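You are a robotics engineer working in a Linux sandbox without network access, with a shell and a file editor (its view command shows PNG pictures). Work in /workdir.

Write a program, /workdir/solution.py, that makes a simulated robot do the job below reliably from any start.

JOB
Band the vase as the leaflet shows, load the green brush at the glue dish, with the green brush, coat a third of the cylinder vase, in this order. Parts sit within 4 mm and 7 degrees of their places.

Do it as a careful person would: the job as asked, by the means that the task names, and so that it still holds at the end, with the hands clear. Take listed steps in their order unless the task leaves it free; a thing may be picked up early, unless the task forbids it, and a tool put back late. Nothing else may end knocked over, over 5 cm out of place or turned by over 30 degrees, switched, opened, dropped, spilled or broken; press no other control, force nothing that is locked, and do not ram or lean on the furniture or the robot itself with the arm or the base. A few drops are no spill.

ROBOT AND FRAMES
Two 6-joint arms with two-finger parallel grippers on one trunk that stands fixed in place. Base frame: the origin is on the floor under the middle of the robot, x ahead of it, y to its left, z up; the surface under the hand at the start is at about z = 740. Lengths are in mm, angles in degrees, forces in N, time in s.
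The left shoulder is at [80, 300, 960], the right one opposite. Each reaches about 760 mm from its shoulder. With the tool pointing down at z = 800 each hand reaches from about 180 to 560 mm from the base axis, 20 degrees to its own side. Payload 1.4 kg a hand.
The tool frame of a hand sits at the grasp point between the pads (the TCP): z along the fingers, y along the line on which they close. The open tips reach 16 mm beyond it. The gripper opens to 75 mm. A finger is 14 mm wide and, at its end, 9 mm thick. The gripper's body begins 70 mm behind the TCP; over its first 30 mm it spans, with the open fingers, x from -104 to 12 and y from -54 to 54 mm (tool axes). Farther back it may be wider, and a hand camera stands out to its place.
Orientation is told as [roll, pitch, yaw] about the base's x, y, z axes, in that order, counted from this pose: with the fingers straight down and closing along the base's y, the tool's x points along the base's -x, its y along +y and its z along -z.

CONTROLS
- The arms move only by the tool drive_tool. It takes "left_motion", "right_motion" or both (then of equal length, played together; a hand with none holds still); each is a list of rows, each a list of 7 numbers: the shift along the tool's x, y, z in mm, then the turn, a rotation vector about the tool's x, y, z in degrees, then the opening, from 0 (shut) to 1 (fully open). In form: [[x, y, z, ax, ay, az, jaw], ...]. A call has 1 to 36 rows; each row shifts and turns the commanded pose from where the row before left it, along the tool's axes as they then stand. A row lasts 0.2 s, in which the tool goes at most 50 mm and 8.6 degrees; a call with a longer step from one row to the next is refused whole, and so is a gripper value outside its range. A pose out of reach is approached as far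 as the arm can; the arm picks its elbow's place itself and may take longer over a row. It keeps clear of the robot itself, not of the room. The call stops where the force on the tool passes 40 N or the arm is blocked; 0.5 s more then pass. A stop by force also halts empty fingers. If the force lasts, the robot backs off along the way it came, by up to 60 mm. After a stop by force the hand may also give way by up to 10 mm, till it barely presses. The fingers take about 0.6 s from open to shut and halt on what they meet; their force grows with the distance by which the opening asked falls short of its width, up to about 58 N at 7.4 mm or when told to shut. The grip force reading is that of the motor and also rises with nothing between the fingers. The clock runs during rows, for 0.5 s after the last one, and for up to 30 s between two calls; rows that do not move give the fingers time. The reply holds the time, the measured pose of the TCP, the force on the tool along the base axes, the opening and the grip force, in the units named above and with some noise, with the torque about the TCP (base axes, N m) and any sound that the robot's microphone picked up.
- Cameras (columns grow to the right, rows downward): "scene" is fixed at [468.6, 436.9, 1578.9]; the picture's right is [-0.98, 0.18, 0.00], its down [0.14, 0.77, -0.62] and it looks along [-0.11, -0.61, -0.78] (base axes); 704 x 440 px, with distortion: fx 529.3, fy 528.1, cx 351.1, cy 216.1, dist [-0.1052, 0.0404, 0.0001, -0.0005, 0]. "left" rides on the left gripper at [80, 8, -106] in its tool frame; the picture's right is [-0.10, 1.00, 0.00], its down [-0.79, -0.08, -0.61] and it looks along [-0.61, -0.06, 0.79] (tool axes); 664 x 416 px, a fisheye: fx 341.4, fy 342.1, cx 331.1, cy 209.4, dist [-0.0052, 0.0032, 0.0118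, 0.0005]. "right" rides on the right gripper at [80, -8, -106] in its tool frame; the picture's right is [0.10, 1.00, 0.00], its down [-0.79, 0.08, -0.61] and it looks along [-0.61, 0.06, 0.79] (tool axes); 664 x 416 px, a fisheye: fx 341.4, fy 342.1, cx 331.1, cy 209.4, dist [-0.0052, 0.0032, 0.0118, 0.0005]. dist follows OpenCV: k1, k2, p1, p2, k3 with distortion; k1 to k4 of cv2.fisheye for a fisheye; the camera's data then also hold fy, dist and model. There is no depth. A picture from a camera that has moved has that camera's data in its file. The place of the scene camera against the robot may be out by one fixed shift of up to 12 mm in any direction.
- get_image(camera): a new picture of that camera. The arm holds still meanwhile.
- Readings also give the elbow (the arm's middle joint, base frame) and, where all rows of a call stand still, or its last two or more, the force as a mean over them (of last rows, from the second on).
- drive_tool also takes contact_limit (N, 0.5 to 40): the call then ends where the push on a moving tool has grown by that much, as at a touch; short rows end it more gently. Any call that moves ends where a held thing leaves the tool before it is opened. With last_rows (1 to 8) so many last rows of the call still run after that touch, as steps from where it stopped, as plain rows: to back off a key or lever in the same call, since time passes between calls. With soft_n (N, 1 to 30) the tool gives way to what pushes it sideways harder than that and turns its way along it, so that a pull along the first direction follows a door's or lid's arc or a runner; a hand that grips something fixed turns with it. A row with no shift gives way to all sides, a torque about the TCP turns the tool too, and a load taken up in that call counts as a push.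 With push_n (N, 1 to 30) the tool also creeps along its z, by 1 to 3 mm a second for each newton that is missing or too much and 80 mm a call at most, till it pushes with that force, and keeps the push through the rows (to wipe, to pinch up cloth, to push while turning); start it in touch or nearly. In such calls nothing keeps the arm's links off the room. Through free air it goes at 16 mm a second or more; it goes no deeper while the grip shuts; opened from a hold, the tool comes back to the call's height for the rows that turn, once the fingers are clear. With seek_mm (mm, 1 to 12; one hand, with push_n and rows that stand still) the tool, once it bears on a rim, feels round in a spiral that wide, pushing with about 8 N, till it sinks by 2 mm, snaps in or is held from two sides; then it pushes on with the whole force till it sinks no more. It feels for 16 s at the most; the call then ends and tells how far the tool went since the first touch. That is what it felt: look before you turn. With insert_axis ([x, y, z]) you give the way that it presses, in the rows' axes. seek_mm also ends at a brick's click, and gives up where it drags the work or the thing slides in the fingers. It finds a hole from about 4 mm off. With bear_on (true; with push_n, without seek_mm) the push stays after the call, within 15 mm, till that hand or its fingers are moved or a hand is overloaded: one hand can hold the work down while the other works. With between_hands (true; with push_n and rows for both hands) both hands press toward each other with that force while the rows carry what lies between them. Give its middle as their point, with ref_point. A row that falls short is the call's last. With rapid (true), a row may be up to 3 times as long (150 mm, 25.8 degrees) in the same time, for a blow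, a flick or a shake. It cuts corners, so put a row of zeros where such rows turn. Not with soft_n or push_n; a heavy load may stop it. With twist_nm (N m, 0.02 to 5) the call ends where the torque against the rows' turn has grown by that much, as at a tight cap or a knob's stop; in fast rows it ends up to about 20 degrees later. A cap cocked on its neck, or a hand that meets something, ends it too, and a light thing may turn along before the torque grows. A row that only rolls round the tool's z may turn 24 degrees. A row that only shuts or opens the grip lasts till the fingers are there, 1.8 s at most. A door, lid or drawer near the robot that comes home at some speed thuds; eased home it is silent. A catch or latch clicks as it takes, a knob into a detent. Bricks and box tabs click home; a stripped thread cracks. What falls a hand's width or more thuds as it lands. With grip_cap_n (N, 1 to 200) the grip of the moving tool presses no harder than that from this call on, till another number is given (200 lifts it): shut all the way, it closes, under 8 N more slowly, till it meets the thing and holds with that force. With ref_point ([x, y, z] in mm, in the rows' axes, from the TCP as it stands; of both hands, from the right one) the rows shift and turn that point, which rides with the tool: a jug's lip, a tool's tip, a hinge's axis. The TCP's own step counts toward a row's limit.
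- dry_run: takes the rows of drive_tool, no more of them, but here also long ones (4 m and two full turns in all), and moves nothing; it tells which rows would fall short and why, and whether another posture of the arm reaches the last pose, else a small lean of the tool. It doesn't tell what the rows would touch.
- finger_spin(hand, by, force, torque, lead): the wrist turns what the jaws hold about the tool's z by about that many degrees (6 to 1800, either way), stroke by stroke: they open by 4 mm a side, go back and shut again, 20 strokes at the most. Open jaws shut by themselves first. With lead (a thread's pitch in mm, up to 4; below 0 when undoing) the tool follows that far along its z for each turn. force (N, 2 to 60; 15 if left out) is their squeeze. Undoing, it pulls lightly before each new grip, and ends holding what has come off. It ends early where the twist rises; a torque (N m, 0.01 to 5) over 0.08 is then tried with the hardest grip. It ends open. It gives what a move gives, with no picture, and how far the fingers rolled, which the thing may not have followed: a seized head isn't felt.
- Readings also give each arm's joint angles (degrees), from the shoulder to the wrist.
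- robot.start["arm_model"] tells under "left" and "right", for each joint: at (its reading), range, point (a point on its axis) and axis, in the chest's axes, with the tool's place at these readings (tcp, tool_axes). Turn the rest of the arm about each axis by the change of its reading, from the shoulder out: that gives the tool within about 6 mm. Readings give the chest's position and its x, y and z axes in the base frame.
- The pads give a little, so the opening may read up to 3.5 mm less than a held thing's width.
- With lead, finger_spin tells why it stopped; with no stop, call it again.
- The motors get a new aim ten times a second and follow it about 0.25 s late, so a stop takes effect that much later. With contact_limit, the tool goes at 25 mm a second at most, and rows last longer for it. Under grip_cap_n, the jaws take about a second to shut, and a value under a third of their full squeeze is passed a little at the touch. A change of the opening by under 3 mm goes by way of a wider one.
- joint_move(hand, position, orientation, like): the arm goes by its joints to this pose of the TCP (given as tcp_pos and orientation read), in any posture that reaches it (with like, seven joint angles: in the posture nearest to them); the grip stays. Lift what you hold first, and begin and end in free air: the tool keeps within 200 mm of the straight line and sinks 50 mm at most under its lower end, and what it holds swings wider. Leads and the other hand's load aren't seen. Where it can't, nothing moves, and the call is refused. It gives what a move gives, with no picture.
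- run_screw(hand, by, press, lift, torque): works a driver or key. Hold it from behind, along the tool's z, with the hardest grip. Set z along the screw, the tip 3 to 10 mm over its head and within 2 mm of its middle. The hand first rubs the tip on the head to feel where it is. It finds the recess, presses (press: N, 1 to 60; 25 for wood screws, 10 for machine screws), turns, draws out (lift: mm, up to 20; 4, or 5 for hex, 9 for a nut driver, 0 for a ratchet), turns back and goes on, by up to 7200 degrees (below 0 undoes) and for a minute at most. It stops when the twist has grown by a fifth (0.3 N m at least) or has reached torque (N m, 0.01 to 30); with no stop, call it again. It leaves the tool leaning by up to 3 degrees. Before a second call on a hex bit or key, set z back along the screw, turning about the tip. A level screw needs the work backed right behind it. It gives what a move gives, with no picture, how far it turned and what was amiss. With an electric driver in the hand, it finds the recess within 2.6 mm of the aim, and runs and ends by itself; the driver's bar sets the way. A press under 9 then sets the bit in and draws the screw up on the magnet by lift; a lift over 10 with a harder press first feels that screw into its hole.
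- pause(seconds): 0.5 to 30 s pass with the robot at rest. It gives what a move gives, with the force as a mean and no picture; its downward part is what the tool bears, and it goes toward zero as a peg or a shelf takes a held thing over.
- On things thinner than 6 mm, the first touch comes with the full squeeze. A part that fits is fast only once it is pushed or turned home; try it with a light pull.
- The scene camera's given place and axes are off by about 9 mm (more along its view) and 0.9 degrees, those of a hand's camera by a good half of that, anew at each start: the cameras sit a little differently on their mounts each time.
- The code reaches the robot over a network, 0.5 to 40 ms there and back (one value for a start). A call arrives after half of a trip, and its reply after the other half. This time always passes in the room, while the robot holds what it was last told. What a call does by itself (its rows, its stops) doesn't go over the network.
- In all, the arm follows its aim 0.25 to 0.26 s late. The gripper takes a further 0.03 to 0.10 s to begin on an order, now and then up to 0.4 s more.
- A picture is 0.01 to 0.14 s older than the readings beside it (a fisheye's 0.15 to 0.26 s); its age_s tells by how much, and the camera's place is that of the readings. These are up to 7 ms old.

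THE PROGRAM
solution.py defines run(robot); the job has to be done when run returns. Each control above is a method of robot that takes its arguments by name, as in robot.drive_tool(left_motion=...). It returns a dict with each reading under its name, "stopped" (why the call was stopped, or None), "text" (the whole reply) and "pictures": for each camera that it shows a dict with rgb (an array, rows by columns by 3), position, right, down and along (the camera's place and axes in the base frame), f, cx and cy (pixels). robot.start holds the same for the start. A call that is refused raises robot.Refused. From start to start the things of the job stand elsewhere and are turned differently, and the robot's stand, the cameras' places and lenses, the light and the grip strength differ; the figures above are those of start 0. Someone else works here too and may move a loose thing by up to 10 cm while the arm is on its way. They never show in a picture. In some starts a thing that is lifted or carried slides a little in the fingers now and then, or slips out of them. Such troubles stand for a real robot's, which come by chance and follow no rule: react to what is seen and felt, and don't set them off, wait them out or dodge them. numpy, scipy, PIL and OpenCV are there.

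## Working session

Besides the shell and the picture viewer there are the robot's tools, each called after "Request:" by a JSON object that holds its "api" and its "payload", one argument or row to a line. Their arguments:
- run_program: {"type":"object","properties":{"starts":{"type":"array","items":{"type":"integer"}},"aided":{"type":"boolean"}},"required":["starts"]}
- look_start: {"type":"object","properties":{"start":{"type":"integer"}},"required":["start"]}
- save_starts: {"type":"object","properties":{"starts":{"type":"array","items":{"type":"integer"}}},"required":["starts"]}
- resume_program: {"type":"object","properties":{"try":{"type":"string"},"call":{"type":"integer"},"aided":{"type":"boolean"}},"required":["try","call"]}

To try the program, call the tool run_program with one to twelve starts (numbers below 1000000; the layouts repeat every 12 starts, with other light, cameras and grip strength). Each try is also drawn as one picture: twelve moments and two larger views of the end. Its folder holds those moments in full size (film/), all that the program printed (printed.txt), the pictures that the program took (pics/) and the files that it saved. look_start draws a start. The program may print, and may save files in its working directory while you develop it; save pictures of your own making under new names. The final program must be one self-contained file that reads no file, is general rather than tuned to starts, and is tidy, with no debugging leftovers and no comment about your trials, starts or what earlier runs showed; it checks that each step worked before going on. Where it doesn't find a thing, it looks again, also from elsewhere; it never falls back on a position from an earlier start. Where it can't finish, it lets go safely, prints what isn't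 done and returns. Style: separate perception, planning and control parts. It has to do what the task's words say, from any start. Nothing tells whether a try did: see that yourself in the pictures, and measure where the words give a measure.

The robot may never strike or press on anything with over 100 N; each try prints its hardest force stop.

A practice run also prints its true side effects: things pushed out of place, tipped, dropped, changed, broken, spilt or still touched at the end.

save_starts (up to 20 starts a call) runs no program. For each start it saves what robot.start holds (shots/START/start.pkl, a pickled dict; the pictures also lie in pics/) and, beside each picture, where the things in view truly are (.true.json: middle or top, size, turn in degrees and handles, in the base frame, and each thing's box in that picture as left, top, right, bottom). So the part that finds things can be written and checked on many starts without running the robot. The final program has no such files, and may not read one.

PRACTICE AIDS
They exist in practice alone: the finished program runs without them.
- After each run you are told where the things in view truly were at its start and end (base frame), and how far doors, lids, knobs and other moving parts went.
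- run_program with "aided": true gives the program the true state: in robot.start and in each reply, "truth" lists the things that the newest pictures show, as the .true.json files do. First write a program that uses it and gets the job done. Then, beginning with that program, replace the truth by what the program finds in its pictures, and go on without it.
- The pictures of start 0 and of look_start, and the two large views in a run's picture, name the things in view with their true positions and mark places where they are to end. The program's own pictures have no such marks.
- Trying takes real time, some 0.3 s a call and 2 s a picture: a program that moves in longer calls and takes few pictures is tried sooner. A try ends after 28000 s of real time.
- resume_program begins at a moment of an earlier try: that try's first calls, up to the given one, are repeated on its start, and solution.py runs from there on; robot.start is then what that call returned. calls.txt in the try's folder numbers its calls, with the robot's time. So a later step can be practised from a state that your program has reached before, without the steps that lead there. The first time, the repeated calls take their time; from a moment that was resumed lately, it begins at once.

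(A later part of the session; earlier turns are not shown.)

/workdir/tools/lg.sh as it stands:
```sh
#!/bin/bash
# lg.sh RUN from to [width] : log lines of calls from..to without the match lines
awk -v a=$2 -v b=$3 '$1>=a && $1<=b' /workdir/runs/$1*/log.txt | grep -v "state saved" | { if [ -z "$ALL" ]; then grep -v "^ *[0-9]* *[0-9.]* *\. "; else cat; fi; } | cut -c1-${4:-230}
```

```bash
cd /workdir && tools/lg.sh 033_start70 262 292 200 | grep -v "RAW\|> park\|board not"; echo; tools/lg.sh 033_start65 14 64 200 | grep -v "RAW\|> park\|board not\|search"
```

```text
 262  586.8  go right <275.0,-320.0,985.0 t0.0 y180> = None err [ 0.76  0.47  0.86  0.32 -0.31  0.1 ] q [ -2.  -7. 109.  71.  91.  -4.]
 263  586.8  look left V83 glas:[450.0, -48.0, 780.0]t0 cyli:[449.0, -49.0, 870.0]t0 gree:[352.0, 21.0, 1044.0]t54
 263  586.8  in_hand (V83) brush <293.6,58.6,1067.7 t61.7 y142> <-15.5,-1.2,72.2 t89.1 y-176> (2.00 1.00 0.00 1.50 3.00 1.00) = <-12.8,-1.1,73.0 t88.5 y-173>
 263  586.8 examine = 0.11
 263  586.8 reckon Coat 0.11 = None {share:0.10 sweeps:1 harder:0.00 to_do:(168.00 180.00 192.00 204.00 216.00 228.00 240.00 252.00) unreckoned:() strokes_left:0 dry:-0.78 full:0.11}
 263  586.8 > load
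 263  586.8  > dip 1
 263  586.8   plan_dip = <11.0,-12.5,9.4 t42.0 y-49>
 264  591.9   go left <558.2,358.1,918.7 t33.7 y151> = None err [-2.18  0.4  -2.55 -0.23  0.71  0.21] q [ 10.  38.  71.  46. 109.  33.]
 265  591.9   look left V84
 265  591.9   confirm (V84) glue dish None = True <657.3,302.6,739.6 t0.3 y19>
 265  591.9   in_hand (V84) brush <555.8,358.7,916.2 t33.2 y151> <-12.8,-1.1,73.0 t88.5 y-173> (2.00 1.00 0.00 1.50 3.00 1.00) = <-12.1,0.4,73.1 t89.8 y-179>
 266  594.6   slide left (<558.6,357.7,907.7 t34.4 y151> <558.6,357.7,872.7 t34.4 y151>) 40 = None err [-1.13 -0.95 -0.34 -0.08  0.24 -0.07] q [ 10.  40.  78.  36. 110.  34.]
 268  598.4   slide left <558.6,357.7,918.7 t34.4 y151> 50 = None err [ 1.05 -0.65  2.68  0.12 -0.75 -0.21] q [ 10.  38.  71.  45. 110.  34.]
 268  598.4  > examine
 271  605.6   look right V85
 271  605.6   in_hand (V85) brush <296.4,56.7,1077.1 t56.6 y144> <-12.1,0.4,73.1 t89.8 y-179> (3.00 0.30 5.00 0.30 4.00 1.00) = <-10.4,0.2,70.3 t89.8 y-179>
 271  605.6   bristle_tint = 0.12
 272  609.4   go right <275.0,-320.0,985.0 t0.0 y180> = None err [ 1.49  0.74 -0.5   0.3  -0.2  -0.  ] q [ -2.  -7. 110.  71.  91.  -4.]
 273  609.4   look left V86 glas:[450.0, -48.0, 780.0]t0 cyli:[449.0, -49.0, 870.0]t0 gree:[353.0, 21.0, 1046.0]t53
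 273  609.4   in_hand (V86) brush <296.3,56.6,1076.8 t56.6 y144> <-10.4,0.2,70.3 t89.8 y-179> (2.00 1.00 0.00 1.50 3.00 1.00) = <-10.6,0.2,70.4 t89.5 y179>
 273  609.4  examine = 0.12
 273  609.4  refill Coat 0.12 = True {share:0.10 sweeps:1 harder:0.00 to_do:(168.00 180.00 192.00 204.00 216.00 228.00 240.00 252.00) unreckoned:() strokes_left:10 dry:-0.78 full:0.12}
 273  609.4 > brush_stripe
 274  612.4   STOP stopped in row 9 (left hand): the held thing left the tool; the commanded pose is now the measured one
 274  612.4   SOUND (heard: thud)
 274  612.4 PRINT Setback in 'coat a third of the vase': the left arm stopped: stopped in row 9 (left hand): the held thing left the tool; the commanded pose is now the measured one.
 274  612.4 > recover
 277  615.4  grip Arm 40.00 = None 40.00
 277  615.4  > back_out left
 277  615.4  > back_out right
 277  615.4 > locate
 280  619.6  look left V87
 282  623.6  go left <275.0,320.0,985.0 t0.0 y180> = None err [-12.66  -0.78  -3.67  -0.2    0.98   2.39] q [  5.  -2. 107.  78.  89.   1.]
 284  627.9  look right V88
 285  632.1  go right <275.0,-320.0,985.0 t0.0 y180> = None err [0.03 2.79 0.46 0.68 0.17 0.31] q [ -2.  -7. 109.  71.  91.  -3.]
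 286  632.1  look scene V89
 286  632.1   search = (M(<432.6,31.0,755.3 t8.6 y-137> s0.71 n256) M(<432.6,31.0,755.2 t5.5 y-137> s0.70 n257) M(<426.2,25.0,755.5 t4.7 y-137> s0.59 n262) M(<453.2,49.4,753.3 t6.9 y-138> s0.38 n260))
 286  632.1   confirm (V87 V88 V89) brush = True <432.4,31.0,755.2 t48.6 y-137>
 286  632.1  find (V87 V88 V89) (brush) = None {leaflet:<611.9,-66.6,740.0 t0.0 y-134> glue dish:<657.3,302.6,739.6 t0.3 y19> pedestal:<447.6,-44.0,747.9 t0.2 y-30> vase:<447.4,-44.0,797.9 t0.2 y-30> 
 286  632.1 > take_brush
 286  632.1 PRINT Setback in 'take the brush': no hand can take the brush.
 286  632.1 > recover
 288  640.3  > back_out left
 288  640.3  > back_out right
 288  640.3 > take_brush
 288  640.3 PRINT Setback in 'take the brush': no hand can take the brush.
 288  640.3 > recover
 290  642.9  > back_out left
 290  642.9  > back_out right
 290  642.9 > take_brush
 290  642.9 PRINT Setback in 'take the brush': no hand can take the brush.
 290  642.9 > recover
 292  645.6  > back_out left
 292  645.6  > back_out right
 292  645.6 PRINT Not done: take the brush; coat a third of the vase; check the banded vase.
 292  645.6 PRINT By the glue that has left the bristles, about 10% of the vase is coated.
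 292  645.6 END {leaflet:<611.9,-66.6,740.0 t0.0 y-134> glue dish:<657.3,302.6,739.6 t0.3 y19> pedestal:<447.6,-44.0,747.9 t0.2 y-30> vase:<447.4,-44.0,797.9 t0.2 y-30> wide band:<447.4,-44.0,811.9 t0

  14   23.6  look scene V5
  14   23.6   find_board = <372.0,-100.0,748.0 t0.0 y-134> cpu1.2
  14   23.6  settle_board Calibration (V1 V2 V3 V4 V5) = None <374.8,-84.6,748.0 t0.0 y-135> cpu1.8
  14   23.6   confirm (V1 V2 V3 V4 V5) brush = True <241.8,-7.9,748.2 t1.4 y48>
  14   23.6   confirm (V1 V2 V3 V4 V5) glue dish = True <694.8,94.5,740.0 t0.2 y161>
  14   23.6   confirm (V1 V2 V3 V4 V5) wide band = True <199.9,-149.3,748.7 t0.2 y-0>
  14   23.6   confirm (V1 V2 V3 V4 V5) vase = True <551.9,-46.9,750.0 t0.3 y0>
  14   23.6   confirm (V1 V2 V3 V4 V5) pedestal = True <437.8,125.1,747.7 t0.7 y0>
  14   23.6   confirm (V1 V2 V3 V4 V5) lipped band = True <340.4,-276.7,748.8 t16.8 y1>
  14   23.6  find (V1 V2 V3 V4 V5) (leaflet pedestal vase wide band lipped band brush glue dish) = None {leaflet:<520.9,-187.1,740.0 t0.0 y-137> brush:<241.8,-7.9,748.2 t1.4 y48> glue dish:<694.8,94.5
  14   23.6 > move pedestal
  14   23.6  plan_grasp = Grasp(right tilt35 [32.14  0.   51.61] off60 open75) cpu1.7
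  14   23.6  > take pedestal Grasp(right tilt35 [32.14  0.   51.61] off60 open75)
  14   23.6   > close_on pedestal Grasp(right tilt35 [32.14  0.   51.61] off60 open75)
  15   54.5    grip Arm 75.00 = None 75.10
  16   58.6    go right <412.2,95.9,857.2 t35.6 y-130> = None err [-2.78 -1.61 -2.88 -0.33  0.67  0.05] q [48. 41. 84. 21. 89. -3.]
  17   58.6    look right V6
  17   58.6    confirm (V6) pedestal None = True <435.0,125.0,748.2 t1.1 y0>
  18   60.6    slide right <421.8,109.3,836.3 t33.9 y-130> 60 = None err [ 2.74  0.69  3.    0.48 -0.51 -0.36] q [48. 47. 76. 23. 89. -3.]
  19   60.6    look right V7
  19   60.6    confirm (V7) pedestal None = True <434.9,126.0,748.3 t0.8 y0>
  20   63.1    slide right <433.6,123.8,809.1 t34.3 y-130> 40.00 = None err [ 1.   -2.24 -2.65 -0.5   0.14 -0.12] q [48. 54. 70. 22. 89. -3.]
  21   64.7    slide right <433.6,123.8,809.1 t34.3 y-130> 20.00 = None err [ 1.16 -2.2  -2.92 -0.43  0.19 -0.26] q [48. 54. 70. 22. 89. -3.]
  22   66.3    grip Arm 0 = None 61.80
  23   68.3   slide right <434.0,122.4,841.2 t33.8 y-130> = None err [ 2.8   2.05  1.12  0.59 -0.44 -0.1 ] q [48. 51. 66. 28. 89. -3.]
  24   68.3   look right V8 glas:[440.0, 124.0, 814.0]t0 cyli:[550.0, -48.0, 820.0]t0
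  24   68.3   in_hand (V8) pedestal <436.8,124.5,842.3 t34.6 y-131> <29.4,0.0,49.9 t34.5 y-125> (2.50 1.00 2.50 1.50 4.00 1.50) = <29.7,0.2,48.7 t34.4 y-125>
  24   68.3  > set_down right (<428.6,-90.0,748.0 t0.0 y0>)
  25   71.8    STOP stopped in row 12 (right hand): the held thing left the tool; the commanded pose is now the measured one
  25   71.8 PRINT Setback in 'stand the pedestal within reach': the right arm stopped: stopped in row 12 (right hand): the held thing left the tool; the commanded pose is now the measured one.
  25   71.8 > recover
  27   73.7  > back_out left
  28   75.2  grip Arm 75.00 = None 75.00
  28   75.2  > back_out right
  28   75.2 > locate
  30   80.2  go right <275.0,-320.0,985.0 t0.0 y180> = None err [ 3.1   0.84 -6.5   0.17 -0.24 -0.12] q [ -4.  -1. 107.  75.  90.  -6.]
  32   83.4  look left V9
  33   86.6  go left <275.0,320.0,985.0 t0.0 y180> = None err [ 1.22 -0.03 -0.99 -0.17 -0.11 -0.12] q [  5.  -3. 108.  74.  91.   3.]
  35   90.5  look right V10
  36   94.5  go right <275.0,-320.0,985.0 t0.0 y180> = None err [-3.2   2.93 -5.37  0.47  0.6  -0.  ] q [ -4.  -2. 108.  76.  90.  -6.]
  37   94.5  look scene V11
  37   94.5   confirm (V9 V10 V11) pedestal = True <403.1,109.9,746.8 t7.9 y0>
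  37   94.5  find (V9 V10 V11) (pedestal) = None {leaflet:<520.9,-187.1,740.0 t0.0 y-137> brush:<241.8,-7.9,748.2 t1.4 y48> glue dish:<694.8,94.5,740.0 t0.2 y161> wide band:<199.9,-149.3,748.7 t0.2 y-
  37   94.5 > move pedestal
  37   94.5  plan_grasp = Grasp(left tilt25 [22.62  0.   57.1 ] off60 open75) cpu1.0
  37   94.5  > take pedestal Grasp(left tilt25 [22.62  0.   57.1 ] off60 open75)
  37   94.5   > close_on pedestal Grasp(left tilt25 [22.62  0.   57.1 ] off60 open75)
  38   99.7    grip Arm 75.00 = None 75.10
  39  102.9    go left <368.2,136.5,857.7 t32.5 y152> = None err [ 1.33  0.82 -0.48 -0.01  0.17  0.29] q [-26.   6. 132.   8.  95.  -1.]
  40  102.9    look left V12
  40  102.9    confirm (V12) pedestal None = True <405.0,109.5,745.9 t7.4 y0>
  41  105.0    slide left <381.7,126.6,834.1 t32.2 y151> 60 = None err [-2.44  0.92 -0.34 -0.11  0.32 -0.22] q [-27.  12. 131.   3.  94.  -1.]
  42  105.0    look left V13
  42  105.0    confirm (V13) pedestal None = True <404.6,109.6,746.2 t7.2 y0>
  43  107.5    slide left <396.1,116.9,806.6 t32.0 y151> 40.00 = None err [-0.77 -0.47 -0.36 -0.13  0.27  0.05] q [-28.  20. 128.  -2.  94.  -1.]
  44  109.1    grip Arm 0 = None 62.00
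  45  111.1   slide left <395.5,116.7,841.2 t31.8 y151> = None err [-0.19 -0.02 -1.9  -0.18 -0.33  0.01] q [-28.  14. 126.   5.  94.  -1.]
  46  111.1   look left V14 glas:[400.0, 112.0, 811.0]t8 cyli:[550.0, -48.0, 820.0]t0
  46  111.1   in_hand (V14) pedestal <395.3,116.7,839.3 t32.2 y151> <21.9,0.0,57.0 t24.8 y148> (2.50 1.00 2.50 1.50 4.00 1.50) = <22.8,-0.1,56.4 t24.9 y148>
  46  111.1  > set_down left (<418.8,-100.0,748.0 t0.0 y0>)
  47  115.4   go left <417.0,-97.5,830.8 t24.9 y130> = None err [-0.53 -1.07 -0.26  0.   -0.5  -0.11] q [-48.  51.  67.  35.  91.  -1.]
  48  115.4   look left V15 glas:[418.0, -101.0, 799.0]t0 cyli:[550.0, -48.0, 820.0]t0
  48  115.4   in_hand (V15) pedestal <416.5,-98.6,830.5 t25.2 y130> <22.8,-0.1,56.4 t24.9 y148> (2.50 1.00 2.50 1.50 4.00 1.50) = <23.4,-0.4,57.0 t25.2 y148>
  49  117.9   slide left <416.9,-97.5,806.6 t25.2 y130> 25 = None err [ 0.74 -2.    4.66 -0.2  -0.2  -0.08] q [-48.  52.  69.  31.  91.  -1.]
  49  117.9   > release left
  50  119.1    grip Arm 75.00 = None 75.10
  50  119.1   > withdraw left 80
  52  121.7   look left V16
  52  121.7   confirm (V16) pedestal None = True <420.2,-101.9,747.0 t0.5 y-20>
  52  121.7 > seat vase
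  53  126.0  go left <275.0,320.0,985.0 t0.0 y180> = None err [-1.31  0.13  0.83  0.25  0.37 -0.29] q [  4.  -4. 107.  75.  90.   3.]
  53  126.0  plan_grasp = Grasp(right tilt25 [36.23  0.   81.98] off100 open75)
  53  126.0  > take vase Grasp(right tilt25 [36.23  0.   81.98] off100 open75)
  53  126.0   > close_on vase Grasp(right tilt25 [36.23  0.   81.98] off100 open75)
  54  127.3    grip Arm 75.00 = None 75.00
  55  130.7    go right <512.7,-68.6,930.1 t25.2 y-150> = None err [ 1.34  2.63 -1.    0.43  0.05 -0.17] q [27. 43. 59. 53. 89. -4.]
  56  130.7    look right V17
  56  130.7    confirm (V17) vase None = True <550.4,-47.3,748.7 t0.7 y-0>
  57  132.9    slide right <529.9,-58.5,888.5 t24.3 y-150> 60 = None err [ 0.46 -0.29 -1.08 -0.16  0.04 -0.08] q [27. 50. 56. 50. 90. -5.]
  58  132.9    look right V18
  58  132.9    confirm (V18) vase None = True <550.2,-47.2,750.9 t0.4 y-0>
  59  135.8    slide right <548.0,-48.0,840.5 t25.3 y-150> 40.00 = None err [ 4.94  0.77  5.48  0.36 -1.01 -0.14] q [27. 57. 53. 44. 89. -4.]
  60  137.3    slide right <548.0,-48.0,840.5 t25.3 y-150> 20.00 = None err [ 2.7  -0.46  3.02  0.01 -0.47 -0.14] q [27. 57. 53. 45. 89. -4.]
  61  139.0    grip Arm 0 = None 49.10
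  62  140.9   slide right <550.1,-47.8,878.6 t25.7 y-150> = None err [ 1.73  0.58  1.82  0.13 -0.31 -0.05] q [27. 56. 46. 52. 89. -4.]
  63  140.9   look right V19 glas:[419.0, -102.0, 780.0]t0 cyli:[545.0, -53.0, 832.0]t1
  63  140.9   in_hand (V19) vase <551.8,-47.2,880.4 t26.1 y-150> <39.9,0.0,83.6 t25.4 y-147> (2.50 1.00 2.50 1.50 4.00 1.50) = <50.7,0.5,81.6 t27.3 y-147>
  64  145.2  go right <427.5,-99.8,928.8 t27.4 y-150> = None err [ 5.75 -1.27  4.94 -0.17 -1.82 -0.2 ] q [28. 18. 97. 37. 90. -3.]
```

```bash
cd /workdir; wc -l src/*.py; cat src/00_head.py src/10_geometry.py src/12_solids.py src/20_body.py
```

```text
    17 src/00_head.py
   105 src/10_geometry.py
    28 src/12_solids.py
   153 src/20_body.py
   260 src/30_view.py
   258 src/35_shapes.py
   162 src/36_search.py
   137 src/40_calibration.py
   200 src/45_scene.py
   110 src/50_room.py
    45 src/52_plans.py
   144 src/54_grasps.py
   171 src/56_brushwork.py
   153 src/60_control.py
   156 src/65_hands.py
   194 src/70_assembly.py
   201 src/80_coating.py
    97 src/90_run.py
  2591 total
"""Band the vase as the leaflet shows, load the green brush with glue and coat a third of the vase.

Parts of this file: geometry, the robot's body, perception, planning, control, and the job.
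Lengths are in mm and angles in degrees; a pose is a 4 x 4 matrix in the base frame.
"""
import contextlib
import copy
import itertools
import math
from dataclasses import dataclass, field, replace
from typing import Callable

import cv2
import numpy as np
from scipy.ndimage import maximum_filter
from scipy.spatial.transform import Rotation


# ======================================================================================
# Geometry
# ======================================================================================

X, Y, Z = np.eye(3)
RAD = math.pi / 180


def unit(v):
    v = np.asarray(v, float)
    return v / np.maximum(np.linalg.norm(v, axis=-1, keepdims=True), 1e-9)


def dot(a, b):
    return np.einsum("...k,...k", a, b)


def length(v):
    return float(np.linalg.norm(v))


def turn(vector):
    """Rotation matrix of a rotation vector."""
    return cv2.Rodrigues(np.asarray(vector, float) * RAD)[0]


def turn_vector(rotation):
    return Rotation.from_matrix(rotation).as_rotvec(degrees=True)


def turn_between(a, b):
    """Rotation vector of the shortest turn that takes direction a to direction b."""
    return unit(np.cross(a, b)) * angle_between(a, b)


def angle_between(a, b):
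    return math.degrees(math.atan2(length(np.cross(a, b)), float(np.dot(a, b))))


def heading(v):
    return math.degrees(math.atan2(v[1], v[0]))


def direction(yaw):
    return np.array([math.cos(yaw * RAD), math.sin(yaw * RAD), 0.0])


def wrap(angle):
    return (angle + 180) % 360 - 180


def pose(rotation=np.eye(3), position=(0, 0, 0)):
    matrix = np.eye(4)
    matrix[:3, :3] = rotation
    matrix[:3, 3] = position
    return matrix


def flat_pose(x, y, z, yaw=0.0):
    return pose(turn(yaw * Z), (x, y, z))


def inverse(frame):
    return pose(frame[:3, :3].T, -frame[:3, :3].T @ frame[:3, 3])


def carry(frame, points):
    """Points given in a frame, in the frame's parent."""
    return np.asarray(points, float) @ frame[:3, :3].T + frame[:3, 3]


def local(frame, points):
    """Points given in a frame's parent, in the frame."""
    return (np.asarray(points, float) - frame[:3, 3]) @ frame[:3, :3]


def shifted(frame, shift):
    return pose(frame[:3, :3], frame[:3, 3] + shift)


def nudged(frame, step):
    """A frame shifted by step[:3] and turned about its own origin by step[3:], in parent axes."""
    return pose(turn(step[3:]) @ frame[:3, :3], frame[:3, 3] + step[:3])


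def difference(frame, origin):
    """The step that nudges origin to frame."""
    return np.r_[frame[:3, 3] - origin[:3, 3], turn_vector(frame[:3, :3] @ origin[:3, :3].T)]


def transport(source, target):
    """Matrix that restates a small rigid step about one point as a step about another."""
    matrix = np.eye(6)
    matrix[:3, 3:] = np.cross(np.eye(3), np.asarray(target) - source).T * RAD
    return matrix


def blend(a, b, share):
    return nudged(a, difference(b, a) * share)


def tilt_of(frame):
    return angle_between(frame[:3, 2], Z)

@dataclass
class Solid:
    """A box, or a cylinder about z with the radius half[0], centred on its frame."""
    frame: np.ndarray
    half: np.ndarray
    round: bool = False
    opaque: bool = True

    def distance(self, points):
        p = np.abs(local(self.frame, points))
        if self.round:
            p = np.stack([np.hypot(p[..., 0], p[..., 1]), np.zeros(p.shape[:-1]), p[..., 2]], -1)
        beyond = p - self.half
        outside = np.maximum(beyond, 0)
        return np.sqrt(dot(outside, outside)) + np.minimum(beyond.max(-1), 0)

    def at(self, frame):
        return replace(self, frame=frame @ self.frame)


def block(low, high):
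    return Solid(pose(position=np.add(low, high) / 2), np.subtract(high, low) / 2)


def drum(radius, bottom, top):
    return Solid(pose(position=(bottom + top) / 2 * Z), np.array([radius, radius, (top - bottom) / 2]), True)



# ======================================================================================
# The robot's body
# ======================================================================================

HANDS = ("left", "right")
SIDE = {"left": 1, "right": -1}
OTHER = {"left": "right", "right": "left"}
FULL_OPENING = 75.0
FINGERS_DOWN = np.diag([-1.0, 1.0, -1.0])

UPPER_ARM, FOREARM, WRIST_LINK = 264.0, np.array([-60.0, 0.0, 245.0]), 73.8
WRIST_TO_TCP = np.array([44.2, 0.0, 166.5])
JOINT_AXES = np.array([Z, Y, Y, Y, X, Z])
JOINT_SKEWS = np.cross(np.eye(3), JOINT_AXES[:, None])
JOINT_ZERO = np.array([0, 0, 0, 0, 90.0, 0])
JOINT_LOW = np.array([-145.0, -85.0, 22.0, -85.0, 6.0, -115.0])
JOINT_HIGH = np.array([145.0, 115.0, 170.0, 86.0, 174.0, 115.0])
LINK_MASSES = np.array([0.0, 1.0, 0.9, 0.45, 0.35, 0.55])
LINK_CENTRES = np.array([(0, 0, 0, 1), (0, 0, 132, 1), (-50, 0, 130, 1), (20, 0, 50, 1), (0, 0, 30, 1), (0, 0, 70, 1)], float)


def tool_rotation(yaw, tilt=0.0, lean=0.0):
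    """Fingers down with the camera behind them as seen along `yaw`, then tilted that way and leant to its left."""
    return turn(yaw * Z) @ turn(-tilt * Y) @ turn(lean * X) @ FINGERS_DOWN


def read_pose(reply, hand):
    rotation = Rotation.from_euler("xyz", reply[hand + "_orientation"], degrees=True).as_matrix()
    return pose(rotation @ FINGERS_DOWN, reply[hand + "_tcp_pos"])


def link_frames(hand, joints):
    """Frames of the six joints and of the tool, for one posture or an array of them.

    Both arms count their angles as the right one does."""
    angles = (np.asarray(joints) - JOINT_ZERO)[..., None, None] * RAD
    frames = np.zeros(angles.shape[:-3] + (7, 4, 4)) + np.eye(4)
    frames[..., :6, :3, :3] += np.sin(angles) * JOINT_SKEWS + (1 - np.cos(angles)) * (JOINT_SKEWS @ JOINT_SKEWS)
    frames[..., :3, 3] = [(60, 300 * SIDE[hand], 960), 20 * X, UPPER_ARM * Z, FOREARM, WRIST_LINK * Z, 0 * Z, WRIST_TO_TCP]
    for link in range(1, 7):
        frames[..., link, :, :] = frames[..., link - 1, :, :] @ frames[..., link, :, :]
    return frames


def tool_pose(hand, joints):
    return link_frames(hand, joints)[..., 6, :, :]


def solve_joints(hand, tool, slack=0.0):
    """Joint angles that give a tool pose, or None where it is out of reach."""
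    wrist = carry(tool, -WRIST_TO_TCP) - (60, 300 * SIDE[hand], 960)
    swing = heading(wrist)
    rotation = turn(-swing * Z) @ tool[:3, :3]
    pitch = math.atan2(rotation[0, 2], rotation[2, 2]) % (2 * math.pi)
    out = math.hypot(wrist[0], wrist[1]) - 20 - WRIST_LINK * math.sin(pitch)
    up = wrist[2] - WRIST_LINK * math.cos(pitch)
    fore = math.hypot(FOREARM[0], FOREARM[2])
    cosine = (out ** 2 + up ** 2 - UPPER_ARM ** 2 - fore ** 2) / (2 * UPPER_ARM * fore)
    if abs(cosine) > 1:
        return None
    bend = math.acos(cosine)
    shoulder = math.atan2(out, up) - math.atan2(fore * math.sin(bend), UPPER_ARM + fore * cosine)
    elbow = bend + math.atan2(-FOREARM[0], FOREARM[2])
    sideways = math.asin(min(max(-rotation[1, 2], -1), 1))
    roll = math.atan2(rotation[1, 0], rotation[1, 1])
    joints = np.r_[swing, np.degrees([shoulder, elbow, pitch - shoulder - elbow, sideways, roll])] + JOINT_ZERO
    return joints if np.all(joints >= JOINT_LOW - slack) and np.all(joints <= JOINT_HIGH + slack) else None


def joint_jacobian(frames, point):
    """Step of a frame at `point` on the tool per degree of each joint."""
    axes = np.einsum("jab,jb->ja", frames[:6, :3, :3], JOINT_AXES)
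    return np.r_[np.cross(axes, point - frames[:6, :3, 3]).T * RAD, axes.T]


def gravity_torques(frames):
    """The arm's own weight on each joint, in N m."""
    axes = np.einsum("...jab,jb->...ja", frames[..., :6, :3, :3], JOINT_AXES)
    centres = np.einsum("...jab,jb->...ja", frames[..., :6, :3, :], LINK_CENTRES)
    moments = np.cumsum((centres * LINK_MASSES[:, None])[..., ::-1, :], axis=-2)[..., ::-1, :]
    levers = moments - frames[..., :6, :3, 3] * np.cumsum(LINK_MASSES[::-1])[::-1, None]
    return -9.81e-3 * (axes[..., 0] * levers[..., 1] - axes[..., 1] * levers[..., 0])


def nominal_mount(hand):
    """The hand camera's pose in the tool frame."""
    side = SIDE[hand]
    axes = [[-0.0974 * side, 0.9952, 0], [-0.7871, -0.0769 * side, -0.612], [-0.6091, -0.0597 * side, 0.7908]]
    left, _, right = np.linalg.svd(np.transpose(axes))
    return pose(left @ right, (79.5, 7.75 * side, -107.1))


def box_points(xs, ys, zs):
    return np.array(list(itertools.product(xs, ys, zs)), float)


def gripper_hulls(hand, opening):
    """Convex pieces that cover the gripper as its own camera sees it, in the tool frame."""
    tip = [(7.5, 0, 15.5), (7.5, 2.2, 14.5), (-4, 0, 15.5), (-16.4, 0, 1.6)]
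    waist = [(7.5, 0, -12.7), (7.5, 6.8, -12.7), (-25.5, 0, -12.7)]
    root = [(7.5, 22.5, -50.5), (7.5, 26, -68), (7.5, 0, -68), (-62, 0, -68), (-62, 26, -68)]
    hulls = [(np.array(piece) + opening / 2 * Y) * [1, side, 1] for piece in (tip + waist, waist + root) for side in (-1, 1)]
    bar = box_points((0, 7.5), SIDE[hand] * (opening / 2 + np.linspace(-36, 26, 6)), (-64, -76))
    return hulls + [bar, box_points((-100, 1), np.linspace(-50, 50, 7), (-70.5, -100))]


def ball_row(a, b, count):
    """Balls (x, y, z, radius) evenly from one to another."""
    return np.linspace(a, b, count)


FINGER_BALLS = np.vstack([ball_row((5, 1.5, 13, 2.5), (-2, 1.5, 13, 2.5), 2), ball_row((4, 2, 5, 3.5), (-10, 2, 5, 3), 3),
                          ball_row((3, 3, -4, 4), (-16, 2, -4, 4), 3), ball_row((3, 4, -14, 5), (-22, 4, -14, 5), 3),
                          ball_row((0, 7, -28, 8), (-28, 7, -28, 8), 3), ball_row((-4, 12, -46, 12), (-42, 12, -46, 12), 3),
                          ball_row((-5, 14, -62, 13), (-70, 14, -62, 13), 4)])
PLATE_BALLS = np.c_[box_points((-90, -61, -32, -3), (-39, -13, 13, 39), [-82]), np.full(16, 16.0)]
HOUSING_BALLS = ball_row((-44, 0, -112, 34), (-44, 0, -166, 34), 3)
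ARM_BALLS = {1: ball_row((0, 0, 80, 50), (0, 0, 264, 55), 5),
             2: ball_row((-55, 0, 30, 45), (-60, 0, 245, 40), 6),
             3: np.array([(-35, 0, 35, 36), (-58, 0, 74, 38)], float)}


def finger_balls(opening):
    finger = FINGER_BALLS + [0, opening / 2, 0, 0]
    return np.vstack([finger, finger * [1, -1, 1, 1]])


def palm_balls(hand):
    camera = np.vstack([ball_row((5, 0, -126, 10), (62, 6 * SIDE[hand], -114, 10), 4), (85, 8 * SIDE[hand], -112, 20)])
    return np.vstack([PLATE_BALLS, HOUSING_BALLS, camera])


def hand_balls(hand, opening):
    """Balls that fill the gripper and its camera, in the tool frame."""
    return np.vstack([finger_balls(opening), palm_balls(hand)])


def carry_balls(frame, balls):
    return np.c_[carry(frame, balls[:, :3]), balls[:, 3]]


def backed_off(tool, distance):
    return tool @ pose(position=-distance * Z)


def body_balls(frames, on_tool):
    """The arm's balls and those on the tool in the base frame, for one posture's frames or an array of them."""
    placed = []
    for link, balls in [*ARM_BALLS.items(), (6, on_tool)]:
        centres = balls[:, :3] @ np.swapaxes(frames[..., link, :3, :3], -1, -2) + frames[..., link, None, :3, 3]
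        placed.append(np.concatenate([centres, np.broadcast_to(balls[:, 3:], centres.shape[:-1] + (1,))], axis=-1))
    return np.concatenate(placed, axis=-2)
```

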